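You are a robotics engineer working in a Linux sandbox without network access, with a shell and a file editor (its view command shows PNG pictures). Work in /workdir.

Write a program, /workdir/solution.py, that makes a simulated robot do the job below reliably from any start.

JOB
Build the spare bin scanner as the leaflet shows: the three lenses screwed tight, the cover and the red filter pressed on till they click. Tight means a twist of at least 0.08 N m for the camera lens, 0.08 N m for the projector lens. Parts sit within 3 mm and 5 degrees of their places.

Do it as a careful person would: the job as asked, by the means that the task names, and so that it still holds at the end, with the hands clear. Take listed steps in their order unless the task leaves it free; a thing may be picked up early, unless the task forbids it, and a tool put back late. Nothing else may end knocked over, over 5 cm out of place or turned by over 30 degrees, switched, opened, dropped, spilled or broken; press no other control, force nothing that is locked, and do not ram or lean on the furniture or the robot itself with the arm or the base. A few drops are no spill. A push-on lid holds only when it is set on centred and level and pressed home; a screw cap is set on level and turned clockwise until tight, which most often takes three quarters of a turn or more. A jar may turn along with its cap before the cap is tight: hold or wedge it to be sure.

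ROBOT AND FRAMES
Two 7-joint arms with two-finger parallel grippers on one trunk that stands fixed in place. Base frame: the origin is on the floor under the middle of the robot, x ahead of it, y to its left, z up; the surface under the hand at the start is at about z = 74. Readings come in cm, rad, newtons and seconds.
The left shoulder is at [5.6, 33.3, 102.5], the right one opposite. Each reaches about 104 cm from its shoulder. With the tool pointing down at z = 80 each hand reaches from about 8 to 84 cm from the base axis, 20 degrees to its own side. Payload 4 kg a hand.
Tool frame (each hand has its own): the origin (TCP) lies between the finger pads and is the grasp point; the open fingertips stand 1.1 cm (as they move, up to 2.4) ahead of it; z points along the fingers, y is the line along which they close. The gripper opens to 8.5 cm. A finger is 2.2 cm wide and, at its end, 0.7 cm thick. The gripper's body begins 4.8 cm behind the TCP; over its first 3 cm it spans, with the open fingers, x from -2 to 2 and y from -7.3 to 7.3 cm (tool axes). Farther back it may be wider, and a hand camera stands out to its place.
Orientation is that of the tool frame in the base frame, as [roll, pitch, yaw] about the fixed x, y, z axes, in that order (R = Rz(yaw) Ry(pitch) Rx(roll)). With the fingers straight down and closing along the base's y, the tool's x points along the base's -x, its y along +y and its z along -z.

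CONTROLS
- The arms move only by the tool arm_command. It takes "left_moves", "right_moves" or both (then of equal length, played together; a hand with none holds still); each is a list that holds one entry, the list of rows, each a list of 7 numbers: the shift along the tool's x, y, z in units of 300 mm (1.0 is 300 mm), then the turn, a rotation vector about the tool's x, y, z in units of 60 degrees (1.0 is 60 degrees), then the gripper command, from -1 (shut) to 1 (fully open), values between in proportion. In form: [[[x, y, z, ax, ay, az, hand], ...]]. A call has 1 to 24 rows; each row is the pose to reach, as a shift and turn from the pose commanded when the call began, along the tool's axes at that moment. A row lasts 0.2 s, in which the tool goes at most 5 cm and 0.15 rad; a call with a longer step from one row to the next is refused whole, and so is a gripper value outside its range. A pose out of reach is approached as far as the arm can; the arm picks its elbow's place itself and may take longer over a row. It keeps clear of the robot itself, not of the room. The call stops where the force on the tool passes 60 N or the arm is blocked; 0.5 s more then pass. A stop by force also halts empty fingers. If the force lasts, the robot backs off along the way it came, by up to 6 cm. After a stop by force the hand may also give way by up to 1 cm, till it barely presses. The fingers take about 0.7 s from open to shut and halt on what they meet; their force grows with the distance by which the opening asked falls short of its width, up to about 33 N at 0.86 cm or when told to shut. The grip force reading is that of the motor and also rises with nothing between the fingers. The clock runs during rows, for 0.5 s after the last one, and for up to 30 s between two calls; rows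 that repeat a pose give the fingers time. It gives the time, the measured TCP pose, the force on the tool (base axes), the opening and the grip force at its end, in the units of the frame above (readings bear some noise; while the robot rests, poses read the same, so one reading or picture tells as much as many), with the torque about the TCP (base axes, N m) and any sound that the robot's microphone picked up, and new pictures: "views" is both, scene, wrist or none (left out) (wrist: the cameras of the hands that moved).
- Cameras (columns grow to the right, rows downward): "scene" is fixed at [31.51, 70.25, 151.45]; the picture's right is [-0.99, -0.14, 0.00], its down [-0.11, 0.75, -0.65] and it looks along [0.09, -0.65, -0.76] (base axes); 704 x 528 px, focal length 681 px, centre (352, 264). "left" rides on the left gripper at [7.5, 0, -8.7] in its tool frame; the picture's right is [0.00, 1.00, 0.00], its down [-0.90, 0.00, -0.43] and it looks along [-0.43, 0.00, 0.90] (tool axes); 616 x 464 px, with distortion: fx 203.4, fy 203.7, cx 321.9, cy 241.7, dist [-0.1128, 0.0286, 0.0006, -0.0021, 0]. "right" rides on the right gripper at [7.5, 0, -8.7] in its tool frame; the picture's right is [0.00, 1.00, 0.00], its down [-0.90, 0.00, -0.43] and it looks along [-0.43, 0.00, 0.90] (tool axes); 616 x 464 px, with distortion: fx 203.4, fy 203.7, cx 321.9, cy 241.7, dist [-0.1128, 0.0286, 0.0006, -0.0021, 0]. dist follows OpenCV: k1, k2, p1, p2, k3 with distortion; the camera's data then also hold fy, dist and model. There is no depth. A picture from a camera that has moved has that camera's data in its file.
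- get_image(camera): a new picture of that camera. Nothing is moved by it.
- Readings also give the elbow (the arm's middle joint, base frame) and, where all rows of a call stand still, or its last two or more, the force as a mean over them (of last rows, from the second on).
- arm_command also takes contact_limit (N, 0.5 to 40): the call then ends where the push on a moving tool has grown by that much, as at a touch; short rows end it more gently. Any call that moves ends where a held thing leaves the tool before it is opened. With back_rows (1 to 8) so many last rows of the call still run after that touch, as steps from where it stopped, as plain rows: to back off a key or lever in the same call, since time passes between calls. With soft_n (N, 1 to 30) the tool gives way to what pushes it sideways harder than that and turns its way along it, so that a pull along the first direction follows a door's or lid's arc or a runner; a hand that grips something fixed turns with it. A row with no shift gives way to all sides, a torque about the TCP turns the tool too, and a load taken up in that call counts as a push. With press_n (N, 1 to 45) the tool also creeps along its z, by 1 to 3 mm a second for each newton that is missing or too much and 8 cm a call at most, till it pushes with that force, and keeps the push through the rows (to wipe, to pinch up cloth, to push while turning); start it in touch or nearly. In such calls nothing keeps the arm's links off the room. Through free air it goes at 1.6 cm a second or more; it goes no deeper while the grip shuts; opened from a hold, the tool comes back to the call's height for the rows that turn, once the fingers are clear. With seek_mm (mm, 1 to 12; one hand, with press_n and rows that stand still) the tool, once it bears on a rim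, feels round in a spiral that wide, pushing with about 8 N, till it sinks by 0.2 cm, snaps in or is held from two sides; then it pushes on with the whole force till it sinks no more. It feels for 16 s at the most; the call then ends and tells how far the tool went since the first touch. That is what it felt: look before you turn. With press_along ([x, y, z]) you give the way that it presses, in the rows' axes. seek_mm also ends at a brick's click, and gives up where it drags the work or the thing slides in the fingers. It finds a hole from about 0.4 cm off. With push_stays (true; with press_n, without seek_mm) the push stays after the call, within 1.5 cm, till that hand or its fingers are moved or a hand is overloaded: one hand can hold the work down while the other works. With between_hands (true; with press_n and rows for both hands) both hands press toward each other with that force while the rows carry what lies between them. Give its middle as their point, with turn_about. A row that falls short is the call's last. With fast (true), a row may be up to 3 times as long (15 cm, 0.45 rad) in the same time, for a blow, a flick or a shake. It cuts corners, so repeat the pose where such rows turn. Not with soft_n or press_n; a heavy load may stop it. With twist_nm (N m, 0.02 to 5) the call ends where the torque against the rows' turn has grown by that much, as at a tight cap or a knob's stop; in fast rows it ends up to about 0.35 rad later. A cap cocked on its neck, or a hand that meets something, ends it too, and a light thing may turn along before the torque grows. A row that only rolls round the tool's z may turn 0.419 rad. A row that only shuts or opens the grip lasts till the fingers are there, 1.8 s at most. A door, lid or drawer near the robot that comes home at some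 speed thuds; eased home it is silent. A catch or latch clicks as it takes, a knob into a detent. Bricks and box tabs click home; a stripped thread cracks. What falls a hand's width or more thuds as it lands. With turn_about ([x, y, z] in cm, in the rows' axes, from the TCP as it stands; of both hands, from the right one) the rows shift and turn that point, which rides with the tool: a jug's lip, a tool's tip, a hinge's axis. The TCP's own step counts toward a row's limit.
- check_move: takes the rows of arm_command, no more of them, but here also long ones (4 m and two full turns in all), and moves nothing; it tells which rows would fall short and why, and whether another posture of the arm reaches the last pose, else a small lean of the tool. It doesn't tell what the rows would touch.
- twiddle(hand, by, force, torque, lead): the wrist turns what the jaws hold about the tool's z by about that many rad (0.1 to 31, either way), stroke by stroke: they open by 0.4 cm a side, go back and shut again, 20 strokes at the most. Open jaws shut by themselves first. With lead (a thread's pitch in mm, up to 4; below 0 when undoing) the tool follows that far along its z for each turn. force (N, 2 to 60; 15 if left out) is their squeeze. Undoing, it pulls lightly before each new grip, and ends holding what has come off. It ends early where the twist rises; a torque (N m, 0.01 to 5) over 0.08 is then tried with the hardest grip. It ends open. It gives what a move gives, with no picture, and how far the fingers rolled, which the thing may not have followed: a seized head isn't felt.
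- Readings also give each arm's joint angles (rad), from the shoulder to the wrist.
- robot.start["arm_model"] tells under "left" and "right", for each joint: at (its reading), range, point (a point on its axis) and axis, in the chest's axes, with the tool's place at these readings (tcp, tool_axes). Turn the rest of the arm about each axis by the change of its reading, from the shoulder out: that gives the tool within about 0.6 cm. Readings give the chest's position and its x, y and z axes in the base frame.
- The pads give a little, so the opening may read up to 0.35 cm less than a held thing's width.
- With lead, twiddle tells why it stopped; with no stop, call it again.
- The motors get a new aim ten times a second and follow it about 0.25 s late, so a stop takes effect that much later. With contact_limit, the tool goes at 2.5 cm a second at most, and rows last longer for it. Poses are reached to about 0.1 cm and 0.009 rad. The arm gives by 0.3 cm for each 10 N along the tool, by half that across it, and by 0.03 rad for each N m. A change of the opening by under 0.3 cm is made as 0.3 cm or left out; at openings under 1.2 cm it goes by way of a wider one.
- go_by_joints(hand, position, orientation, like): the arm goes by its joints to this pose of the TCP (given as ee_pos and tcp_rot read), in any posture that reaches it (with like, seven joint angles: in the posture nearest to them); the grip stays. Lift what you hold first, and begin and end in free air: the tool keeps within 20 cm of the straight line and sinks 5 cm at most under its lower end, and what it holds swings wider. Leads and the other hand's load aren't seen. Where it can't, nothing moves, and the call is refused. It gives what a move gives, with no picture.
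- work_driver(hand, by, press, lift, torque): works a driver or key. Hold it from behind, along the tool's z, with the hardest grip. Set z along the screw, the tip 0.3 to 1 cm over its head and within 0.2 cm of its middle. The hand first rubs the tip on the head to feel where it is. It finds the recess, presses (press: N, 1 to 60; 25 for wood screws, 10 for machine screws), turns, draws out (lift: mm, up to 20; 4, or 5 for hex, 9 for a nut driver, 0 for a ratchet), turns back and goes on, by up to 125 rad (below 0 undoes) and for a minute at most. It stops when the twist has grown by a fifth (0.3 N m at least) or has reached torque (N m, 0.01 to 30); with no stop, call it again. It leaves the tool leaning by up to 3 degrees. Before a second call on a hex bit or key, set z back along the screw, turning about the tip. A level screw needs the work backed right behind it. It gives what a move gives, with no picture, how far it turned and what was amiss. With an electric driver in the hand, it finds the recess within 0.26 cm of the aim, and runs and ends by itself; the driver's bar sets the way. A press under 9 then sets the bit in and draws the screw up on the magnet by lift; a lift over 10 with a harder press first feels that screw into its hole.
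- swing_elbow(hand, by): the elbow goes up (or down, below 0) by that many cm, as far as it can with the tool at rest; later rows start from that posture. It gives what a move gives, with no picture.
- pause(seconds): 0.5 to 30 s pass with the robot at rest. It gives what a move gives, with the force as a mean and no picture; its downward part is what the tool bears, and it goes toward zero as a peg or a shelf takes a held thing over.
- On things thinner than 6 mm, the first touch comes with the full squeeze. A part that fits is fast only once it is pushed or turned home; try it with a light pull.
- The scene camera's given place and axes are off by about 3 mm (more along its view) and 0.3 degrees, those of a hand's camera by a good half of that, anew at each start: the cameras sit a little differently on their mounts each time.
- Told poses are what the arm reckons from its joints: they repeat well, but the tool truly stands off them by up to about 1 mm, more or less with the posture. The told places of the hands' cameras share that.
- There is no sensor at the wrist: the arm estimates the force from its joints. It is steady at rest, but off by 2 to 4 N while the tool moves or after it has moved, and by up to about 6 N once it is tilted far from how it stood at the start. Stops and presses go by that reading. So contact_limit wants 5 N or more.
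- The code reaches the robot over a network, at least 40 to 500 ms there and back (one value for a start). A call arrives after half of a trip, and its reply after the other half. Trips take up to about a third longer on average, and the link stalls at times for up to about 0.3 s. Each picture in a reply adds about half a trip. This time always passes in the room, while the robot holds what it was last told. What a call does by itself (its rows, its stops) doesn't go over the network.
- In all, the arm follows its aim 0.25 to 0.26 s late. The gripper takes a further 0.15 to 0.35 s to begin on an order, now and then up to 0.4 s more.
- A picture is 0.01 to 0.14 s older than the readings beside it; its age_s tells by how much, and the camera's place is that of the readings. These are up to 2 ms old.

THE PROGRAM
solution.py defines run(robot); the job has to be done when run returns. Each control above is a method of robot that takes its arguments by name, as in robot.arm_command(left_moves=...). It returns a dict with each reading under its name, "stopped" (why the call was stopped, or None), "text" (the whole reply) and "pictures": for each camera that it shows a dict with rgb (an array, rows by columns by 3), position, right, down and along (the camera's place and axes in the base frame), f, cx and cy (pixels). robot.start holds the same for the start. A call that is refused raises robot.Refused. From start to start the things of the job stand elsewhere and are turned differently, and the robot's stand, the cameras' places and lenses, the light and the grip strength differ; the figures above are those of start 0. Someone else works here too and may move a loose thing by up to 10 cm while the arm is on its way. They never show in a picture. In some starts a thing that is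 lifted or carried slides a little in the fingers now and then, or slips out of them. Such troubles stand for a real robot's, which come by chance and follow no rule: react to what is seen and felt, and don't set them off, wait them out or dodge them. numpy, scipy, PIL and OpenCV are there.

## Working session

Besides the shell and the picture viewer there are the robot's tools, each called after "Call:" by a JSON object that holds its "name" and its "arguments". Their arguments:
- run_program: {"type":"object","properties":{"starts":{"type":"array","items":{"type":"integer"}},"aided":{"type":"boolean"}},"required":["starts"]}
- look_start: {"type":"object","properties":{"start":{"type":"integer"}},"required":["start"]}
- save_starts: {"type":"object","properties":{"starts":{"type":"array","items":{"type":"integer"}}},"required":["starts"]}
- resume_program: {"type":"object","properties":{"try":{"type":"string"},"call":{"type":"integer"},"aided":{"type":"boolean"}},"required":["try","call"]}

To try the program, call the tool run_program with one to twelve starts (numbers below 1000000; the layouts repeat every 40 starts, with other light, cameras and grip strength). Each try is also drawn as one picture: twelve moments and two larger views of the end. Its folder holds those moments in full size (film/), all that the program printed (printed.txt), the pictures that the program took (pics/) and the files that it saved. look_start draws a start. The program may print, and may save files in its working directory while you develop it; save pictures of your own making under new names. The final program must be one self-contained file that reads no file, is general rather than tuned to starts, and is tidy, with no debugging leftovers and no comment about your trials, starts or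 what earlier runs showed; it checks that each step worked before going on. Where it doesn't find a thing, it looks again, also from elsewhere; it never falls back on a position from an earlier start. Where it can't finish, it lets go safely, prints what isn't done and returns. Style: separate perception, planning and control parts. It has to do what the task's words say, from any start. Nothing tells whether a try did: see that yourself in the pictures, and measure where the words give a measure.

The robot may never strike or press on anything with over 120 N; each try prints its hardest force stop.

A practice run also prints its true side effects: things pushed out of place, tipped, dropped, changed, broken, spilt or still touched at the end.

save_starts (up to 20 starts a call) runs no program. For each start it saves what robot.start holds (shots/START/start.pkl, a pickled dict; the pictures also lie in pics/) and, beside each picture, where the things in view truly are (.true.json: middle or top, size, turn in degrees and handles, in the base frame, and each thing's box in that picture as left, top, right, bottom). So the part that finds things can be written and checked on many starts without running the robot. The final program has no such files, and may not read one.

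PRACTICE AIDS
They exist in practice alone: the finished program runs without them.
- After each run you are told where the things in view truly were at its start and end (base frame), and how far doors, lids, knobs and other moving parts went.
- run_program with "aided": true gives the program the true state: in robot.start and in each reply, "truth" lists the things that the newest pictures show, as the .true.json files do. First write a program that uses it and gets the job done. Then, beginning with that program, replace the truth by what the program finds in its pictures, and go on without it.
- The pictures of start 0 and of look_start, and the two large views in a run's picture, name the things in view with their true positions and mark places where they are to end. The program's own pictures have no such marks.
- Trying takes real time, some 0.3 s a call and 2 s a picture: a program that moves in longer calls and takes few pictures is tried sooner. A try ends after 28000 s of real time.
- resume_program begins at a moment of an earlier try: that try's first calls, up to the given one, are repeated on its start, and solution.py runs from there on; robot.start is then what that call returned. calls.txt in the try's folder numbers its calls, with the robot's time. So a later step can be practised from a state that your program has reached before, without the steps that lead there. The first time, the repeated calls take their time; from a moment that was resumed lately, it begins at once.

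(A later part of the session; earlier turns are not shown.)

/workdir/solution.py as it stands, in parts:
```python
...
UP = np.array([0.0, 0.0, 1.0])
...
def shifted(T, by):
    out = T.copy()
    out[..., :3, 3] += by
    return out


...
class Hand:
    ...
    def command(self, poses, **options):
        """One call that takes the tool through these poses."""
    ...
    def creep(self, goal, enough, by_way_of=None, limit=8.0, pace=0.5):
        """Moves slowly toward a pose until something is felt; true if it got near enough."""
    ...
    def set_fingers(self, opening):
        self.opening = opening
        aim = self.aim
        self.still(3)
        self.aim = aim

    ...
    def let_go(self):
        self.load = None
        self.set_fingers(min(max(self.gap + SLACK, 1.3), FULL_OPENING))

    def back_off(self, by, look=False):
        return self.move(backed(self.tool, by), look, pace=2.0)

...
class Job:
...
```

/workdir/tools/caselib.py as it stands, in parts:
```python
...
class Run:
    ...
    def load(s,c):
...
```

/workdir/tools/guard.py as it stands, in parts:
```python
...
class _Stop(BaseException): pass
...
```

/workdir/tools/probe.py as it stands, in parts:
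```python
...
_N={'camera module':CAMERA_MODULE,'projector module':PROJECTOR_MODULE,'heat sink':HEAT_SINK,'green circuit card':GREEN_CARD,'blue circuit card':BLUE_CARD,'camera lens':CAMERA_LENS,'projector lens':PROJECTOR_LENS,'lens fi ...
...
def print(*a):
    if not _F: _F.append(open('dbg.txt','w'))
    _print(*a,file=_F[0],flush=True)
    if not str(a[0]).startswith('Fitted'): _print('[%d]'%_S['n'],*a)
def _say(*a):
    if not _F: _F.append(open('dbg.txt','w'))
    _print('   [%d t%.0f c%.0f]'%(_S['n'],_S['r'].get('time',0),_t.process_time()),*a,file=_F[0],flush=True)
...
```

```bash
cd /workdir && cat > tmp/k2.py <<'E'
import pickle,sys,glob,numpy as np,itertools
from scipy.spatial.transform import Rotation
np.set_printoptions(precision=2,suppress=True,linewidth=200)
for f in sorted(glob.glob('/workdir/runs/%s_*/log.pkl'%sys.argv[1])):
    L=pickle.load(open(f,'rb')); first={}
    for i,c in enumerate(L):
        T=c[2].get('truth',[]); ch=[t for t in T if t['name']=='scanner chassis']
        if not ch: continue
        a=np.radians(ch[0]['yaw']); R=np.array([[np.cos(a),np.sin(a)],[-np.sin(a),np.cos(a)]])
        for t in T:
            if t['name'] in('green circuit card','blue circuit card'):
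                p=R@(np.array(t['centre'][:2])-ch[0]['centre'][:2])
                if abs(p[1])<1 and abs(p[0])<14 and t['centre'][2]<77.8:
                    k=t['name'][0]; first.setdefault(k,i)
                    if i<first[k]+5:
                        side='left' if 'left_moves' in c[1] else 'right'
                        r=c[2]
                        if side+'_ee_pos' not in r: continue
                        tp=np.array(r[side+'_ee_pos']); Rt=Rotation.from_euler('xyz',r[side+'_tcp_rot']).as_matrix()
                        q=R@(tp[:2]-ch[0]['centre'][:2])
                        zl=R@Rt[:2,2]; 
                        if i==first[k]: print(f.split('/')[-2],k,side); q0=q
                        print('    ',i,'tilt',t['tilt'],'card',p,t['centre'][2],'tool',q,'dx %.3f'%(q-q0)[0],'z %.2f'%tp[2],'lean',np.degrees(zl),'gap',r[side+'_finger_gap'],'F',np.r_[R@r[side+'_contact_force'][:2],r[side+'_contact_force'][2]],'t %.1f'%r['time'])
E
python3 tmp/k2.py 017
```

```text
017_start10 g left
     32 tilt 1 card [-7.2   0.03] 77.5 tool [-7.18  0.14] dx 0.000 z 80.31 lean [-0.09 -0.06] gap 0.41 F [1.6  0.17 2.5 ] t 121.5
     33 tilt 0 card [-7.2   0.03] 77.5 tool [-7.18  0.15] dx 0.000 z 80.31 lean [-0.09 -0.06] gap 1.27 F [2.01 0.47 1.9 ] t 123.2
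     34 tilt 0 card [-7.2   0.03] 77.5 tool [-7.11  0.21] dx 0.071 z 80.33 lean [-0.09 -0.06] gap 0.59 F [ 2.08 -0.94  1.  ] t 124.8
     35 tilt 0 card [-7.2   0.03] 77.5 tool [-7.07  0.25] dx 0.112 z 86.84 lean [-0.09 -0.06] gap 0.59 F [-0.4  -0.19 -1.5 ] t 126.4
     36 tilt 0 card [-7.2   0.03] 77.5 tool [-9.59  0.18] dx -2.410 z 87.49 lean [0.12 0.38] gap 8.48 F [ 3.3  -0.06 -0.7 ] t 129.8
017_start10 b left
     48 tilt 0 card [ 6.8  -0.02] 77.5 tool [6.8  0.13] dx 0.000 z 80.39 lean [-0.03  0.17] gap 0.41 F [ 1.89 -0.83  3.1 ] t 166.6
     49 tilt 0 card [ 6.8  -0.02] 77.5 tool [6.8  0.13] dx 0.000 z 80.39 lean [-0.02  0.17] gap 1.27 F [ 1.59 -0.43  3.  ] t 168.3
     50 tilt 0 card [ 6.8  -0.02] 77.5 tool [6.8  0.13] dx 0.000 z 80.39 lean [-0.02  0.17] gap 0.59 F [ 1.59 -0.43  3.  ] t 169.9
     51 tilt 0 card [ 6.8  -0.02] 77.5 tool [6.85 0.05] dx 0.049 z 86.89 lean [0.09 0.17] gap 0.59 F [1.61 0.67 1.3 ] t 171.5
     52 tilt 0 card [ 6.8  -0.02] 77.5 tool [ 4.35 -0.02] dx -2.453 z 87.53 lean [0.23 0.03] gap 8.48 F [-0.01 -0.7   0.  ] t 174.9
017_start41 g left
     31 tilt 0 card [-7.2  0. ] 77.5 tool [-7.23  0.22] dx 0.000 z 80.29 lean [ 0.03 -0.06] gap 0.41 F [ 0.4 -0.2 -0.3] t 129.7
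     32 tilt 1 card [-7.2  0. ] 77.5 tool [-7.23  0.22] dx 0.000 z 80.29 lean [ 0.03 -0.06] gap 1.27 F [ 0.7 -0.1 -0.7] t 131.5
     33 tilt 1 card [-7.2  0. ] 77.5 tool [-7.23  0.23] dx 0.000 z 80.29 lean [ 0.03 -0.06] gap 0.6 F [ 0.6 -0.2 -0.6] t 133.2
     34 tilt 1 card [-7.2  0. ] 77.5 tool [-7.21  0.2 ] dx 0.020 z 86.77 lean [ 0.03 -0.06] gap 0.6 F [ 0.8 -0.6  0.1] t 134.9
     35 tilt 1 card [-7.2  0. ] 77.5 tool [-9.74  0.02] dx -2.510 z 87.48 lean [-0.17  0.32] gap 8.52 F [0.1 1.  0.6] t 138.5
017_start41 b left
     47 tilt 0 card [ 6.7 -0. ] 77.5 tool [6.69 0.11] dx 0.000 z 80.27 lean [-0.21  0.11] gap 0.41 F [ 2.2 -2.4  1.5] t 176.0
     48 tilt 0 card [ 6.7 -0. ] 77.5 tool [6.69 0.11] dx 0.000 z 80.27 lean [-0.21  0.11] gap 1.27 F [ 2.2 -2.   0.8] t 177.7
     49 tilt 0 card [ 6.7 -0. ] 77.5 tool [6.69 0.11] dx 0.000 z 80.27 lean [-0.21  0.11] gap 0.6 F [ 2.2 -2.1  0.8] t 179.2
     50 tilt 0 card [ 6.7 -0. ] 77.5 tool [6.64 0.1 ] dx -0.050 z 86.75 lean [-0.21  0.11] gap 0.6 F [-0.3 -1.3 -0.7] t 181.0
     51 tilt 0 card [ 6.7 -0. ] 77.5 tool [-55.1  -18.55] dx -61.790 z 97.84 lean [ 0.29 -0.03] gap 0.6 F [1.2 0.7 0.7] t 185.5
017_start53 g left
     31 tilt 0 card [-7.3   0.03] 77.5 tool [-7.25  0.08] dx 0.000 z 80.23 lean [-0.21  0.  ] gap 0.41 F [ 0.82  0.99 -0.3 ] t 119.6
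     32 tilt 4 card [-7.2   0.03] 77.5 tool [-7.25  0.08] dx 0.000 z 80.23 lean [-0.21  0.  ] gap 1.28 F [ 0.62  0.99 -0.6 ] t 121.2
     33 tilt 0 card [-7.3   0.03] 77.5 tool [-7.25  0.08] dx 0.000 z 80.23 lean [-0.21  0.  ] gap 0.59 F [ 0.62  1.09 -0.6 ] t 122.8
     34 tilt 0 card [-7.3   0.03] 77.5 tool [-7.32  0.06] dx -0.070 z 86.71 lean [-0.21  0.  ] gap 0.59 F [0.13 2.   0.6 ] t 124.4
     35 tilt 0 card [-7.3   0.03] 77.5 tool [-9.79  0.01] dx -2.542 z 87.50 lean [0.12 0.09] gap 8.52 F [ 0.62  1.39 -0.1 ] t 127.7
017_start53 b left
     47 tilt 1 card [ 6.7  -0.02] 77.5 tool [ 6.67 -0.05] dx 0.000 z 80.64 lean [0.38 0.  ] gap 0.41 F [1.44 2.28 0.4 ] t 162.8
     48 tilt 0 card [ 6.7  -0.12] 77.5 tool [ 6.55 -0.12] dx -0.121 z 80.61 lean [-0.09  0.11] gap 1.28 F [ 0.71  0.29 -0.4 ] t 164.4
     49 tilt 3 card [ 6.7  -0.12] 77.5 tool [ 6.55 -0.12] dx -0.121 z 80.61 lean [-0.09  0.11] gap 0.59 F [ 0.61  0.49 -0.4 ] t 166.0
     50 tilt 5 card [ 6.7  -0.12] 77.5 tool [ 6.56 -0.17] dx -0.112 z 87.10 lean [-0.09  0.23] gap 0.59 F [-0.47  1.71 -0.6 ] t 167.6
     51 tilt 5 card [ 6.7  -0.12] 77.5 tool [ 4.12 -0.04] dx -2.550 z 87.51 lean [-0.22  0.21] gap 8.52 F [0.12 0.9  0.8 ] t 170.8
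017_start64 g left
     31 tilt 0 card [-7.1   0.08] 77.5 tool [-7.11 -0.01] dx 0.000 z 80.29 lean [-0.21  0.12] gap 0.4 F [-1.72  0.87 -1.4 ] t 122.6
     32 tilt 0 card [-7.2   0.07] 77.5 tool [-7.11 -0.01] dx 0.000 z 80.29 lean [-0.21  0.12] gap 1.29 F [-1.12  1.08 -2.  ] t 124.3
     33 tilt 0 card [-7.2   0.07] 77.5 tool [-7.11 -0.01] dx 0.000 z 80.29 lean [-0.21  0.12] gap 0.59 F [-1.12  1.08 -2.  ] t 125.9
     34 tilt 0 card [-7.2   0.07] 77.5 tool [-7.04 -0.01] dx 0.070 z 86.76 lean [-0.21  0.12] gap 0.59 F [ 0.09  0.7  -1.6 ] t 127.5
     35 tilt 0 card [-7.2   0.07] 77.5 tool [-9.54 -0.12] dx -2.429 z 87.44 lean [-0.    0.21] gap 8.51 F [ 0.01 -0.3  -0.4 ] t 131.0
017_start64 b left
     51 tilt 1 card [6.9  0.02] 77.5 tool [6.89 0.02] dx 0.000 z 80.23 lean [-0.09  0.  ] gap 0.4 F [-1.71  0.57 -1.1 ] t 173.9
     52 tilt 0 card [6.8  0.02] 77.5 tool [ 7.   -0.01] dx 0.111 z 80.24 lean [ 0.38 -0.18] gap 1.29 F [-1.12  1.18 -2.9 ] t 175.4
     53 tilt 2 card [6.9  0.02] 77.5 tool [7. 0.] dx 0.110 z 80.25 lean [ 0.38 -0.12] gap 0.59 F [-1.02  1.18 -2.9 ] t 177.0
     54 tilt 2 card [6.9  0.02] 77.5 tool [7.06 0.04] dx 0.170 z 86.73 lean [ 0.89 -0.23] gap 0.59 F [-1.73  1.47  0.7 ] t 178.7
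     55 tilt 2 card [6.9  0.02] 77.5 tool [ 4.52 -0.16] dx -2.367 z 87.49 lean [0.28 0.1 ] gap 8.51 F [-0.8  -0.11 -1.2 ] t 182.1
017_start65 g left
     44 tilt 0 card [-7.24  0.03] 77.5 tool [-7.16  0.03] dx 0.000 z 80.29 lean [-0.09  0.11] gap 0.41 F [-0.89  0.9  -1.2 ] t 146.3
     45 tilt 0 card [-7.24  0.03] 77.5 tool [-7.16  0.03] dx -0.004 z 80.29 lean [-0.09  0.11] gap 1.27 F [-0.88  1.13 -1.8 ] t 147.9
     46 tilt 0 card [-7.24  0.03] 77.5 tool [-7.16  0.03] dx -0.004 z 80.29 lean [-0.09  0.11] gap 0.6 F [-0.97  1.08 -1.8 ] t 149.6
     47 tilt 0 card [-7.24  0.03] 77.5 tool [-7.14 -0.02] dx 0.013 z 86.80 lean [-0.09  0.11] gap 0.6 F [-2.7   3.02 -1.8 ] t 151.2
     48 tilt 0 card [-7.24  0.03] 77.5 tool [-4.55 -0.2 ] dx 2.601 z 87.48 lean [0.06 0.02] gap 8.52 F [-2.79  2.76 -2.2 ] t 154.5
017_start65 b left
     72 tilt 0 card [6.75 0.07] 77.5 tool [ 6.8  -0.14] dx 0.000 z 80.27 lean [ 0.09 -0.  ] gap 0.41 F [-1.01  2.29 -0.9 ] t 211.8
     73 tilt 0 card [ 6.8  -0.02] 77.5 tool [ 6.81 -0.14] dx 0.009 z 80.27 lean [0.09 0.  ] gap 1.27 F [-1.36  2.34 -2.1 ] t 213.4
     74 tilt 0 card [ 6.8  -0.02] 77.5 tool [ 6.8  -0.14] dx 0.000 z 80.27 lean [0.09 0.  ] gap 0.6 F [-1.36  2.34 -2.1 ] t 215.1
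     75 tilt 0 card [ 6.8  -0.02] 77.5 tool [ 6.74 -0.16] dx -0.058 z 86.76 lean [0.09 0.11] gap 0.6 F [ 0.29  1.92 -2.  ] t 216.7
     76 tilt 0 card [ 6.8  -0.02] 77.5 tool [ 9.45 -0.16] dx 2.647 z 87.46 lean [-0.11  0.04] gap 8.52 F [-0.16  1.48 -1.3 ] t 220.1
017_start66 g left
     40 tilt 0 card [-7.1   0.02] 77.5 tool [-7.11  0.01] dx 0.000 z 80.31 lean [-0.03  0.29] gap 0.39 F [-1.35  2.92  8.1 ] t 149.1
     41 tilt 0 card [-7.2   0.03] 77.5 tool [-7.11  0.01] dx 0.000 z 80.31 lean [-0.09  0.23] gap 1.29 F [ 0.53  1.69 -0.7 ] t 151.2
     42 tilt 0 card [-7.2   0.03] 77.5 tool [-7.11  0.01] dx 0.000 z 80.31 lean [-0.09  0.23] gap 0.6 F [ 0.53  1.79 -0.5 ] t 152.7
     43 tilt 0 card [-7.2   0.03] 77.5 tool [-7.1  -0.12] dx 0.008 z 86.34 lean [-0.09  0.23] gap 0.6 F [ 0.81  0.79 -0.3 ] t 154.3
     44 tilt 0 card [-7.2   0.03] 77.5 tool [-9.54  0.06] dx -2.430 z 87.43 lean [-0.   -0.09] gap 8.52 F [1.22 0.98 0.2 ] t 157.8
017_start66 b left
     56 tilt 1 card [ 6.9  -0.02] 77.5 tool [ 6.92 -0.05] dx 0.000 z 80.28 lean [-0.02 -0.11] gap 0.39 F [-0.35  3.11  0.4 ] t 194.6
     57 tilt 0 card [ 6.8  -0.02] 77.5 tool [ 6.95 -0.12] dx 0.029 z 80.25 lean [-0.02 -0.11] gap 1.29 F [-0.36  2.11 -0.2 ] t 196.3
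     58 tilt 0 card [ 6.8  -0.02] 77.5 tool [ 6.96 -0.11] dx 0.039 z 80.26 lean [-0.02 -0.11] gap 0.6 F [-0.47  2.01 -0.2 ] t 197.9
     59 tilt 0 card [ 6.8  -0.02] 77.5 tool [ 6.98 -0.09] dx 0.059 z 86.76 lean [-0.02 -0.11] gap 0.6 F [-0.39  0.71 -1.8 ] t 199.6
     60 tilt 0 card [ 6.8  -0.02] 77.5 tool [-54.93 -12.04] dx -61.849 z 97.95 lean [ 0.23 -0.1 ] gap 0.6 F [ 0.22  1.4  -0.5 ] t 203.7
017_start67 g left
     43 tilt 0 card [-7.21 -0.05] 77.5 tool [-7.2   0.12] dx 0.000 z 79.92 lean [-0.09  0.11] gap 0.41 F [-0.5   0.12  0.1 ] t 141.5
     44 tilt 2 card [-7.21 -0.05] 77.5 tool [-7.2   0.12] dx 0.000 z 79.92 lean [-0.09  0.11] gap 1.28 F [-0.2   0.11 -0.4 ] t 143.2
     45 tilt 2 card [-7.21 -0.05] 77.5 tool [-7.2   0.12] dx 0.000 z 79.92 lean [-0.09  0.11] gap 0.61 F [-0.4  -0.09 -0.4 ] t 144.9
     46 tilt 3 card [-7.21 -0.05] 77.5 tool [-7.26  0.08] dx -0.061 z 86.39 lean [-0.09  0.11] gap 0.61 F [ 0.18 -0.61  1.  ] t 146.6
     47 tilt 3 card [-7.21 -0.05] 77.5 tool [-9.67  0.16] dx -2.470 z 87.45 lean [0.29 0.08] gap 8.47 F [-0.71 -0.28 -0.1 ] t 149.9
017_start67 b left
     59 tilt 0 card [ 6.7  -0.03] 77.5 tool [6.77 0.12] dx 0.000 z 80.29 lean [ 0.21 -0.12] gap 0.41 F [1.13 0.76 0.4 ] t 186.8
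     60 tilt 3 card [ 6.8  -0.04] 77.5 tool [6.79 0.07] dx 0.018 z 80.26 lean [ 0.21 -0.12] gap 1.28 F [ 0.11  0.3  -0.2 ] t 188.4
     61 tilt 3 card [ 6.8  -0.04] 77.5 tool [6.79 0.07] dx 0.018 z 80.26 lean [ 0.21 -0.12] gap 0.61 F [ 0.02  0.5  -0.2 ] t 190.1
     62 tilt 3 card [ 6.8  -0.04] 77.5 tool [ 6.74 -0.01] dx -0.025 z 86.79 lean [ 0.21 -0.12] gap 0.61 F [-1.37  0.95 -0.5 ] t 191.8
     63 tilt 3 card [ 6.8  -0.04] 77.5 tool [-53.65 -11.61] dx -60.416 z 98.12 lean [0.01 0.32] gap 0.61 F [-1.21 -0.36 -1.6 ] t 195.9
017_start70 g left
     31 tilt 0 card [-7.2  0. ] 77.5 tool [-7.14 -0.08] dx 0.000 z 80.23 lean [-0.09  0.11] gap 0.4 F [-0.3  0.9  2. ] t 125.3
     32 tilt 0 card [-7.2  0. ] 77.5 tool [-7.14 -0.07] dx 0.000 z 80.23 lean [-0.09  0.11] gap 1.28 F [-0.2  0.9  1.4] t 127.0
     33 tilt 0 card [-7.2  0. ] 77.5 tool [-7.14 -0.07] dx 0.000 z 80.23 lean [-0.09  0.11] gap 0.59 F [-0.1  1.   1.5] t 128.8
     34 tilt 0 card [-7.2  0. ] 77.5 tool [-7.08 -0.12] dx 0.060 z 86.77 lean [-0.09  0.11] gap 0.59 F [ 0.2 -0.5 -0.7] t 130.4
     35 tilt 0 card [-7.2  0. ] 77.5 tool [-9.52 -0.08] dx -2.380 z 87.45 lean [0.23 0.09] gap 8.51 F [-0.4 -0.3 -0.3] t 134.0
017_start70 b left
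     47 tilt 1 card [ 6.8 -0.1] 77.5 tool [ 6.89 -0.06] dx 0.000 z 80.31 lean [-0.32 -0.11] gap 0.4 F [-1.3  0.4  2.7] t 170.8
     48 tilt 0 card [ 6.8 -0.1] 77.5 tool [ 6.96 -0.18] dx 0.070 z 80.31 lean [-0.32 -0.11] gap 1.28 F [-1.4  0.   0.2] t 172.5
     49 tilt 0 card [ 6.8 -0.1] 77.5 tool [ 6.96 -0.18] dx 0.070 z 80.31 lean [-0.32 -0.11] gap 0.59 F [-1.3 -0.1  0.3] t 174.2
     50 tilt 2 card [ 6.9 -0.1] 77.5 tool [ 7.03 -0.24] dx 0.140 z 86.83 lean [-0.32 -0.11] gap 0.59 F [0.1 0.2 0.3] t 176.0
     51 tilt 2 card [ 6.9 -0.1] 77.5 tool [-55.05 -13.23] dx -61.940 z 97.65 lean [ 0.29 -0.21] gap 0.59 F [-0.5  0.7 -0.2] t 181.0
017_start71 g left
     47 tilt 1 card [-7.2  -0.13] 77.5 tool [-7.24 -0.1 ] dx 0.000 z 80.27 lean [ 0.09 -0.11] gap 0.39 F [-2.98 -1.35  0.1 ] t 164.5
     48 tilt 4 card [-7.3  -0.13] 77.5 tool [-7.24 -0.1 ] dx 0.000 z 80.26 lean [ 0.09 -0.11] gap 1.29 F [-2.88 -1.35 -0.2 ] t 166.1
     49 tilt 0 card [-7.2  -0.13] 77.5 tool [-7.24 -0.1 ] dx 0.000 z 80.26 lean [ 0.09 -0.11] gap 0.59 F [-2.78 -1.45 -0.2 ] t 167.6
     50 tilt 0 card [-7.2  -0.13] 77.5 tool [-7.23 -0.14] dx 0.011 z 86.79 lean [ 0.09 -0.11] gap 0.59 F [-1.39 -0.72 -0.7 ] t 169.2
     51 tilt 0 card [-7.2  -0.13] 77.5 tool [-9.7  -0.11] dx -2.460 z 87.50 lean [-0.12  0.09] gap 8.51 F [-0.88 -1.42 -0.1 ] t 172.5
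017_start71 b left
     63 tilt 0 card [6.7  0.02] 77.5 tool [ 6.72 -0.02] dx 0.000 z 80.34 lean [-0.09  0.11] gap 0.39 F [ 0.33 -1.59  1.1 ] t 207.1
     64 tilt 0 card [6.7  0.02] 77.5 tool [ 6.72 -0.02] dx 0.000 z 80.34 lean [-0.09  0.11] gap 1.29 F [ 0.03 -1.6   0.8 ] t 208.7
     65 tilt 0 card [6.7  0.02] 77.5 tool [ 6.72 -0.02] dx 0.000 z 80.34 lean [-0.09  0.11] gap 0.59 F [ 0.13 -1.6   0.7 ] t 210.5
     66 tilt 0 card [6.7  0.02] 77.5 tool [ 6.66 -0.04] dx -0.060 z 86.81 lean [-0.09  0.11] gap 0.59 F [-2.   -0.23 -1.3 ] t 212.0
     67 tilt 0 card [6.7  0.02] 77.5 tool [4.19 0.01] dx -2.531 z 87.49 lean [ 0.   -0.02] gap 8.51 F [-1.31  0.68 -1.4 ] t 215.3
017_start73 g left
     37 tilt 0 card [-7.21  0.01] 77.5 tool [-7.13  0.21] dx 0.000 z 79.92 lean [0.21 0.11] gap 0.41 F [ 0.2   0.46 -0.8 ] t 135.2
     38 tilt 0 card [-7.21  0.01] 77.5 tool [-7.21  0.1 ] dx -0.085 z 79.93 lean [0.21 0.11] gap 1.27 F [ 0.62  0.12 -0.7 ] t 136.7
     39 tilt 0 card [-7.21  0.01] 77.5 tool [-7.21  0.11] dx -0.081 z 79.93 lean [ 0.2 -0.4] gap 0.6 F [1.41 0.55 0.5 ] t 138.3
     40 tilt 2 card [-7.21  0.01] 77.5 tool [-7.25  0.11] dx -0.125 z 86.46 lean [ 0.2  -0.29] gap 0.6 F [ 0.3   0.28 -0.8 ] t 140.0
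     41 tilt 2 card [-7.21  0.01] 77.5 tool [-4.68  0.09] dx 2.445 z 87.51 lean [-0.   -0.02] gap 8.48 F [-0.56 -0.43 -0.8 ] t 143.6
017_start73 b left
     53 tilt 0 card [ 6.81 -0.11] 77.5 tool [ 6.87 -0.03] dx 0.000 z 80.24 lean [ 0.09 -0.  ] gap 0.41 F [ 0.63 -0.11  0.  ] t 181.1
     54 tilt 4 card [ 6.9  -0.06] 77.5 tool [ 6.87 -0.03] dx 0.000 z 80.25 lean [ 0.09 -0.12] gap 1.27 F [ 0.54 -0.16 -0.3 ] t 182.8
     55 tilt 0 card [ 6.81 -0.11] 77.5 tool [ 6.87 -0.03] dx 0.000 z 80.25 lean [ 0.09 -0.12] gap 0.6 F [ 0.54 -0.16 -0.3 ] t 184.5
     56 tilt 0 card [ 6.81 -0.11] 77.5 tool [ 6.85 -0.02] dx -0.018 z 86.76 lean [ 0.09 -0.  ] gap 0.6 F [ 0.14 -0.04 -1.4 ] t 186.2
     57 tilt 0 card [ 6.81 -0.11] 77.5 tool [ 9.32 -0.05] dx 2.453 z 87.44 lean [-0.11  0.04] gap 8.48 F [0.3  0.28 0.4 ] t 189.8
017_start74 g left
     31 tilt 1 card [-7.3  0. ] 77.5 tool [-7.35 -0.07] dx 0.000 z 80.35 lean [ 0.21 -0.06] gap 0.39 F [ 0.1  2.  -0.8] t 127.5
     32 tilt 0 card [-7.2  0. ] 77.5 tool [-7.35 -0.06] dx 0.000 z 80.35 lean [ 0.21 -0.06] gap 1.29 F [ 0.   2.2 -1.3] t 129.0
     33 tilt 0 card [-7.2  0. ] 77.5 tool [-7.35 -0.06] dx 0.000 z 80.35 lean [ 0.21 -0.06] gap 0.6 F [ 0.   2.3 -1.3] t 130.5
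     34 tilt 0 card [-7.2  0. ] 77.5 tool [-7.35 -0.06] dx 0.000 z 86.86 lean [ 0.21 -0.06] gap 0.6 F [ 1.3  0.8 -0.4] t 132.2
     35 tilt 0 card [-7.2  0. ] 77.5 tool [-9.92 -0.07] dx -2.570 z 87.45 lean [0.11 0.09] gap 8.52 F [ 1.9 -0.1  0. ] t 135.7
017_start74 b left
     47 tilt 1 card [ 6.7 -0. ] 77.5 tool [ 6.63 -0.  ] dx 0.000 z 80.28 lean [0.26 0.11] gap 0.39 F [2.4 2.8 1.4] t 173.7
     48 tilt 1 card [ 6.7 -0. ] 77.5 tool [ 6.53 -0.08] dx -0.100 z 80.29 lean [-0.21  0.23] gap 1.29 F [1.9 2.3 0.1] t 175.3
     49 tilt 5 card [ 6.7 -0. ] 77.5 tool [ 6.53 -0.08] dx -0.100 z 80.29 lean [-0.21  0.23] gap 0.6 F [1.9 2.2 0.1] t 177.1
     50 tilt 5 card [ 6.7 -0. ] 77.5 tool [ 6.46 -0.18] dx -0.170 z 86.89 lean [-0.61  0.11] gap 0.6 F [ 0.1  1.6 -2.6] t 178.7
     51 tilt 5 card [ 6.7 -0. ] 77.5 tool [-54.87 -13.59] dx -61.500 z 98.43 lean [-0.11 -0.21] gap 0.6 F [ 0.9  1.1 -0.9] t 182.8
017_start75 g left
     31 tilt 0 card [-7.2 -0. ] 77.5 tool [-7.2  -0.05] dx 0.000 z 80.29 lean [-0.09 -0.11] gap 0.4 F [-2.8 -2.   0.6] t 120.3
     32 tilt 0 card [-7.2 -0. ] 77.5 tool [-7.14  0.04] dx 0.060 z 80.30 lean [-0.09 -0.11] gap 1.27 F [-1.9  1.3  1.4] t 121.8
     33 tilt 0 card [-7.2 -0. ] 77.5 tool [-7.14  0.04] dx 0.060 z 80.29 lean [-0.09 -0.11] gap 0.6 F [-1.8  1.3  1.4] t 123.5
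     34 tilt 2 card [-7.1 -0. ] 77.5 tool [-7.05  0.1 ] dx 0.150 z 86.84 lean [-0.09 -0.17] gap 0.6 F [-1.8 -0.4 -0.3] t 125.1
     35 tilt 2 card [-7.1 -0. ] 77.5 tool [54.46  4.45] dx 61.660 z 98.19 lean [-0.17 -0.21] gap 0.6 F [-1.2  0.6 -1.4] t 129.1
017_start75 b left
     49 tilt 1 card [6.8 0. ] 77.5 tool [ 6.82 -0.09] dx 0.000 z 80.32 lean [-0.21  0.12] gap 0.4 F [-0.4 -1.6 -0.9] t 172.2
     50 tilt 0 card [6.8 0. ] 77.5 tool [6.87 0.  ] dx 0.050 z 80.33 lean [-0.21  0.12] gap 1.27 F [-0.3 -2.3 -2.5] t 173.8
     51 tilt 0 card [6.8 0. ] 77.5 tool [6.87 0.  ] dx 0.050 z 80.33 lean [-0.21  0.12] gap 0.6 F [-0.3 -2.3 -2.5] t 175.5
     52 tilt 3 card [6.9 0. ] 77.5 tool [6.91 0.07] dx 0.090 z 86.86 lean [-0.21  0.12] gap 0.6 F [-0.9 -0.3 -0.9] t 177.1
     53 tilt 3 card [6.9 0. ] 77.5 tool [9.25 0.06] dx 2.430 z 87.51 lean [ 0.29 -0.21] gap 8.52 F [-1.4 -0.2 -1.2] t 180.6
```

```bash
cd /workdir && ls runs | grep 016; for d in runs/016_*; do echo $d; grep EXP $d/dbg.txt | cut -c1-220; done
```

```text
016_start0
016_start10
016_start12
016_start14
016_start3
016_start8
runs/016_start0
   [36 t116 c28] EXP A held (0, np.float64(-0.01)) rel (4, np.float64(0.09)) nudge 0.60 (0, np.float64(-0.01)) open (0, np.float64(-0.01)) regrip (0, np.float64(-0.01)) rel (1, np.float64(-0.01)) mv [0. 0. 0.] z 80.29
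   [45 t130 c29] EXP B held (0, np.float64(0.01)) rel (0, np.float64(0.01)) nudge 0.60 (0, np.float64(0.01)) open (0, np.float64(0.01)) regrip (0, np.float64(0.01)) rel (0, np.float64(0.01)) mv [0.01 0.   0.  ] z 80.51
   [53 t142 c29] EXP A held (1, np.float64(0.04)) rel (0, np.float64(0.04)) nudge 0.81 (0, np.float64(0.04)) open (0, np.float64(0.04)) regrip (1, np.float64(0.04)) rel (0, np.float64(0.04)) mv [0. 0. 0.] z 80.49
   [62 t156 c29] EXP B held (1, np.float64(-0.03)) rel (3, np.float64(-0.02)) nudge 0.81 (3, np.float64(-0.02)) open (3, np.float64(-0.02)) regrip (3, np.float64(0.08)) rel (4, np.float64(-0.02)) mv [-0.01 -0.01  0.1 ] z
   [70 t168 c29] EXP A held (2, np.float64(0.09)) rel (2, np.float64(0.1)) nudge 0.60 (2, np.float64(0.1)) open (2, np.float64(0.09)) regrip (3, np.float64(0.0)) rel (3, np.float64(0.0)) mv [-0.02 -0.01  0.02] z 80.79
   [79 t181 c29] EXP B held (2, np.float64(-0.01)) rel (2, np.float64(-0.01)) nudge 0.60 (2, np.float64(-0.01)) open (2, np.float64(-0.01)) regrip (1, np.float64(0.05)) rel (4, np.float64(0.17)) mv [0. 0. 0.] z 81.03
runs/016_start10
runs/016_start12
   [37 t134 c27] EXP A held (0, np.float64(0.02)) rel (0, np.float64(0.03)) nudge 0.59 (0, np.float64(0.03)) open (0, np.float64(0.03)) regrip (0, np.float64(0.03)) rel (2, np.float64(0.13)) mv [ 0.   -0.01  0.  ] z 80.3
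   [46 t151 c27] EXP B held (0, np.float64(-0.03)) rel (4, np.float64(-0.13)) nudge 0.59 (0, np.float64(-0.03)) open (0, np.float64(-0.03)) regrip (1, np.float64(-0.03)) rel (0, np.float64(-0.03)) mv [-0.01  0.   -0.01] 
   [54 t166 c27] EXP A held (1, np.float64(-0.01)) rel (0, np.float64(0.19)) nudge 0.81 (0, np.float64(0.19)) open (0, np.float64(0.19)) regrip (2, np.float64(0.04)) rel (3, np.float64(0.04)) mv [ 0.04 -0.1   0.04] z 80.
   [63 t183 c27] EXP B held (1, np.float64(0.02)) rel (2, np.float64(0.01)) nudge 0.81 (2, np.float64(0.01)) open (2, np.float64(0.01)) regrip (0, np.float64(0.01)) rel (0, np.float64(0.01)) mv [0.   0.01 0.02] z 80.81
   [71 t198 c27] EXP A held (0, np.float64(0.05)) rel (0, np.float64(0.05)) nudge 0.59 (0, np.float64(0.06)) open (0, np.float64(0.05)) regrip (0, np.float64(0.05)) rel (0, np.float64(0.06)) mv [0. 0. 0.] z 80.82
   [80 t216 c27] EXP B held (0, np.float64(-0.02)) rel (4, np.float64(-0.12)) nudge 0.59 (2, np.float64(-0.02)) open (4, np.float64(-0.12)) regrip (0, np.float64(0.01)) rel (0, np.float64(-0.01)) mv [-0.01  0.   -0.03] z
runs/016_start14
   [36 t131 c28] EXP A held (1, np.float64(-0.07)) rel (2, np.float64(0.04)) nudge 0.59 (2, np.float64(0.03)) open (2, np.float64(0.04)) regrip (0, np.float64(-0.06)) rel (2, np.float64(0.04)) mv [ 0.01 -0.01  0.  ] z 80
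   [45 t148 c28] EXP B held (0, np.float64(-0.03)) rel (0, np.float64(-0.03)) nudge 0.59 (0, np.float64(-0.03)) open (0, np.float64(-0.03)) regrip (0, np.float64(-0.03)) rel (0, np.float64(-0.03)) mv [-0.01  0.   -0.01] 
   [53 t163 c28] EXP A held (0, np.float64(0.0)) rel (0, np.float64(0.07)) nudge 0.79 (0, np.float64(0.07)) open (0, np.float64(0.07)) regrip (3, np.float64(0.07)) rel (3, np.float64(0.07)) mv [-0.02 -0.07 -0.01] z 80.53
   [62 t180 c28] EXP B held (1, np.float64(-0.04)) rel (4, np.float64(-0.04)) nudge 0.79 (4, np.float64(-0.04)) open (4, np.float64(-0.04)) regrip (1, np.float64(-0.03)) rel (5, np.float64(-0.13)) mv [ 0.    0.   -0.02] 
   [70 t195 c28] EXP A held (0, np.float64(0.01)) rel (0, np.float64(0.01)) nudge 0.59 (0, np.float64(0.01)) open (0, np.float64(0.01)) regrip (1, np.float64(-0.08)) rel (4, np.float64(-0.09)) mv [0. 0. 0.] z 80.72
   [79 t212 c29] EXP B held (0, np.float64(-0.03)) rel (0, np.float64(-0.03)) nudge 0.59 (0, np.float64(-0.03)) open (0, np.float64(-0.03)) regrip (0, np.float64(-0.03)) rel (4, np.float64(0.08)) mv [ 0.01  0.   -0.02] z
runs/016_start3
   [36 t115 c32] EXP A held (0, np.float64(-0.07)) rel (0, np.float64(-0.1)) nudge 0.61 (0, np.float64(-0.1)) open (0, np.float64(-0.1)) regrip (2, np.float64(-0.1)) rel (3, np.float64(0.0)) mv [-0.01  0.03 -0.01] z 80.6
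   [45 t128 c32] EXP B held (2, np.float64(-0.04)) rel (2, np.float64(-0.04)) nudge 0.61 (2, np.float64(-0.04)) open (2, np.float64(-0.04)) regrip (3, np.float64(-0.14)) rel (4, np.float64(-0.04)) mv [0. 0. 0.] z 80.80
   [53 t140 c32] EXP A held (2, np.float64(-0.09)) rel (4, np.float64(0.02)) nudge 0.80 (4, np.float64(0.02)) open (4, np.float64(0.02)) regrip (2, np.float64(-0.09)) rel (4, np.float64(0.01)) mv [-0.03 -0.01 -0.02] z 80
   [62 t153 c32] EXP B held (1, np.float64(-0.02)) rel (4, np.float64(0.08)) nudge 0.80 (4, np.float64(0.08)) open (4, np.float64(0.08)) regrip (0, np.float64(-0.04)) rel (2, np.float64(0.07)) mv [0.01 0.   0.  ] z 81.00
runs/016_start8
   [36 t126 c25] EXP A held (0, np.float64(0.02)) rel (0, np.float64(-0.08)) nudge 0.59 (0, np.float64(-0.08)) open (0, np.float64(-0.08)) regrip (1, np.float64(0.02)) rel (0, np.float64(0.02)) mv [0. 0. 0.] z 80.34
   [45 t143 c25] EXP B held (0, np.float64(0.03)) rel (0, np.float64(-0.07)) nudge 0.59 (0, np.float64(-0.07)) open (0, np.float64(-0.07)) regrip (1, np.float64(-0.07)) rel (0, np.float64(-0.07)) mv [0.   0.   0.02] z 80
   [53 t158 c25] EXP A held (1, np.float64(-0.02)) rel (4, np.float64(0.08)) nudge 0.79 (4, np.float64(0.08)) open (4, np.float64(0.08)) regrip (0, np.float64(-0.02)) rel (4, np.float64(0.08)) mv [ 0.    0.   -0.01] z 80
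   [62 t173 c25] EXP B held (0, np.float64(-0.01)) rel (0, np.float64(-0.1)) nudge 0.79 (0, np.float64(-0.1)) open (0, np.float64(-0.11)) regrip (1, np.float64(0.0)) rel (1, np.float64(0.0)) mv [ 0.   -0.01  0.  ] z 80.7
   [70 t188 c25] EXP A held (1, np.float64(-0.07)) rel (3, np.float64(-0.07)) nudge 0.59 (2, np.float64(0.03)) open (2, np.float64(0.03)) regrip (1, np.float64(-0.07)) rel (2, np.float64(0.03)) mv [0. 0. 0.] z 80.75
   [79 t205 c25] EXP B held (1, np.float64(-0.05)) rel (3, np.float64(0.05)) nudge 0.59 (0, np.float64(-0.05)) open (0, np.float64(-0.05)) regrip (1, np.float64(-0.05)) rel (0, np.float64(-0.03)) mv [ 0.    0.   -0.01] z
```

```bash
cd /workdir && cat > tools/exp_card.py <<'E'

# ---- card release experiment ----
def _tilt(h,part):
    c=[t for t in h.readings.get('truth',[]) if _N.get(t['name']) is part.shape]
    return c[0]['tilt'] if c else -1
def _leave(j,h,part):
    rng=np.random.default_rng(int(h.readings['time']*1000))
    base=h.tool; y=base[:3,1]
    def off(T): return (h.tool-T)[:3,3]@y
    def goto(goal,tol):
        n=0
        for n in range(4):
            if abs(off(goal))<tol: break
            aim=shifted(h.aim,-off(goal)*y)
            h.command(np.array([shifted(aim,0.4*UP),aim]))
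        return n
    for k in range(18):
        kind='ABC'[k%3]
        h.load=None
        t0=_tilt(h,part); T0=h.tool
        h.let_go(); t1=_tilt(h,part); d0=off(T0)
        goal=T0 if kind=='A' else shifted(T0,-0.5*d0*y)
        n=goto(goal,0.05); d1=off(T0); t1b=_tilt(h,part)
        h.set_fingers(0.48 if kind=='C' else 0.57); t2=_tilt(h,part); g=h.gap; d2=off(T0)
        h.set_fingers(1.3); t3=_tilt(h,part)
        h.command(np.array([shifted(h.aim,1.5*UP)]*2+[shifted(h.aim,(base-h.tool)[:3,3])]*2)); t4=_tilt(h,part)
        _say('EXP',kind,'held',t0,'rel',t1,t1b,'nudge',t2,'open',t3,'later',t4,'gap %.2f'%g,'d %.2f %.2f %.2f'%(d0,d1,d2),'n',n,'at %.2f'%((T0-base)[:3,3]@y),'z %.2f'%T0[2,3])
        h.set_fingers(0.0)
        if h.gap<0.3: break
        side=rng.uniform(-0.16,0.16)*y+rng.uniform(-0.04,0.04)*base[:3,0]
        up=shifted(h.aim,(base-h.tool)[:3,3]+side+0.6*UP)
        h.command(np.array([shifted(h.aim,0.6*UP),up]))
        h.creep(shifted(up,-1.1*UP),1.2,limit=6.0,pace=0.15)
    h.let_go(); h.back_off(6.5)
    raise _Stop()
Job.leave=_leave
E
cat src/*.py tools/probe.py tools/exp_card.py tools/guard.py > solution.py; echo "MAX_WALL=1300" >> solution.py; python3 -c "import ast;ast.parse(open('solution.py').read())"
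```

```text
(no output)
```

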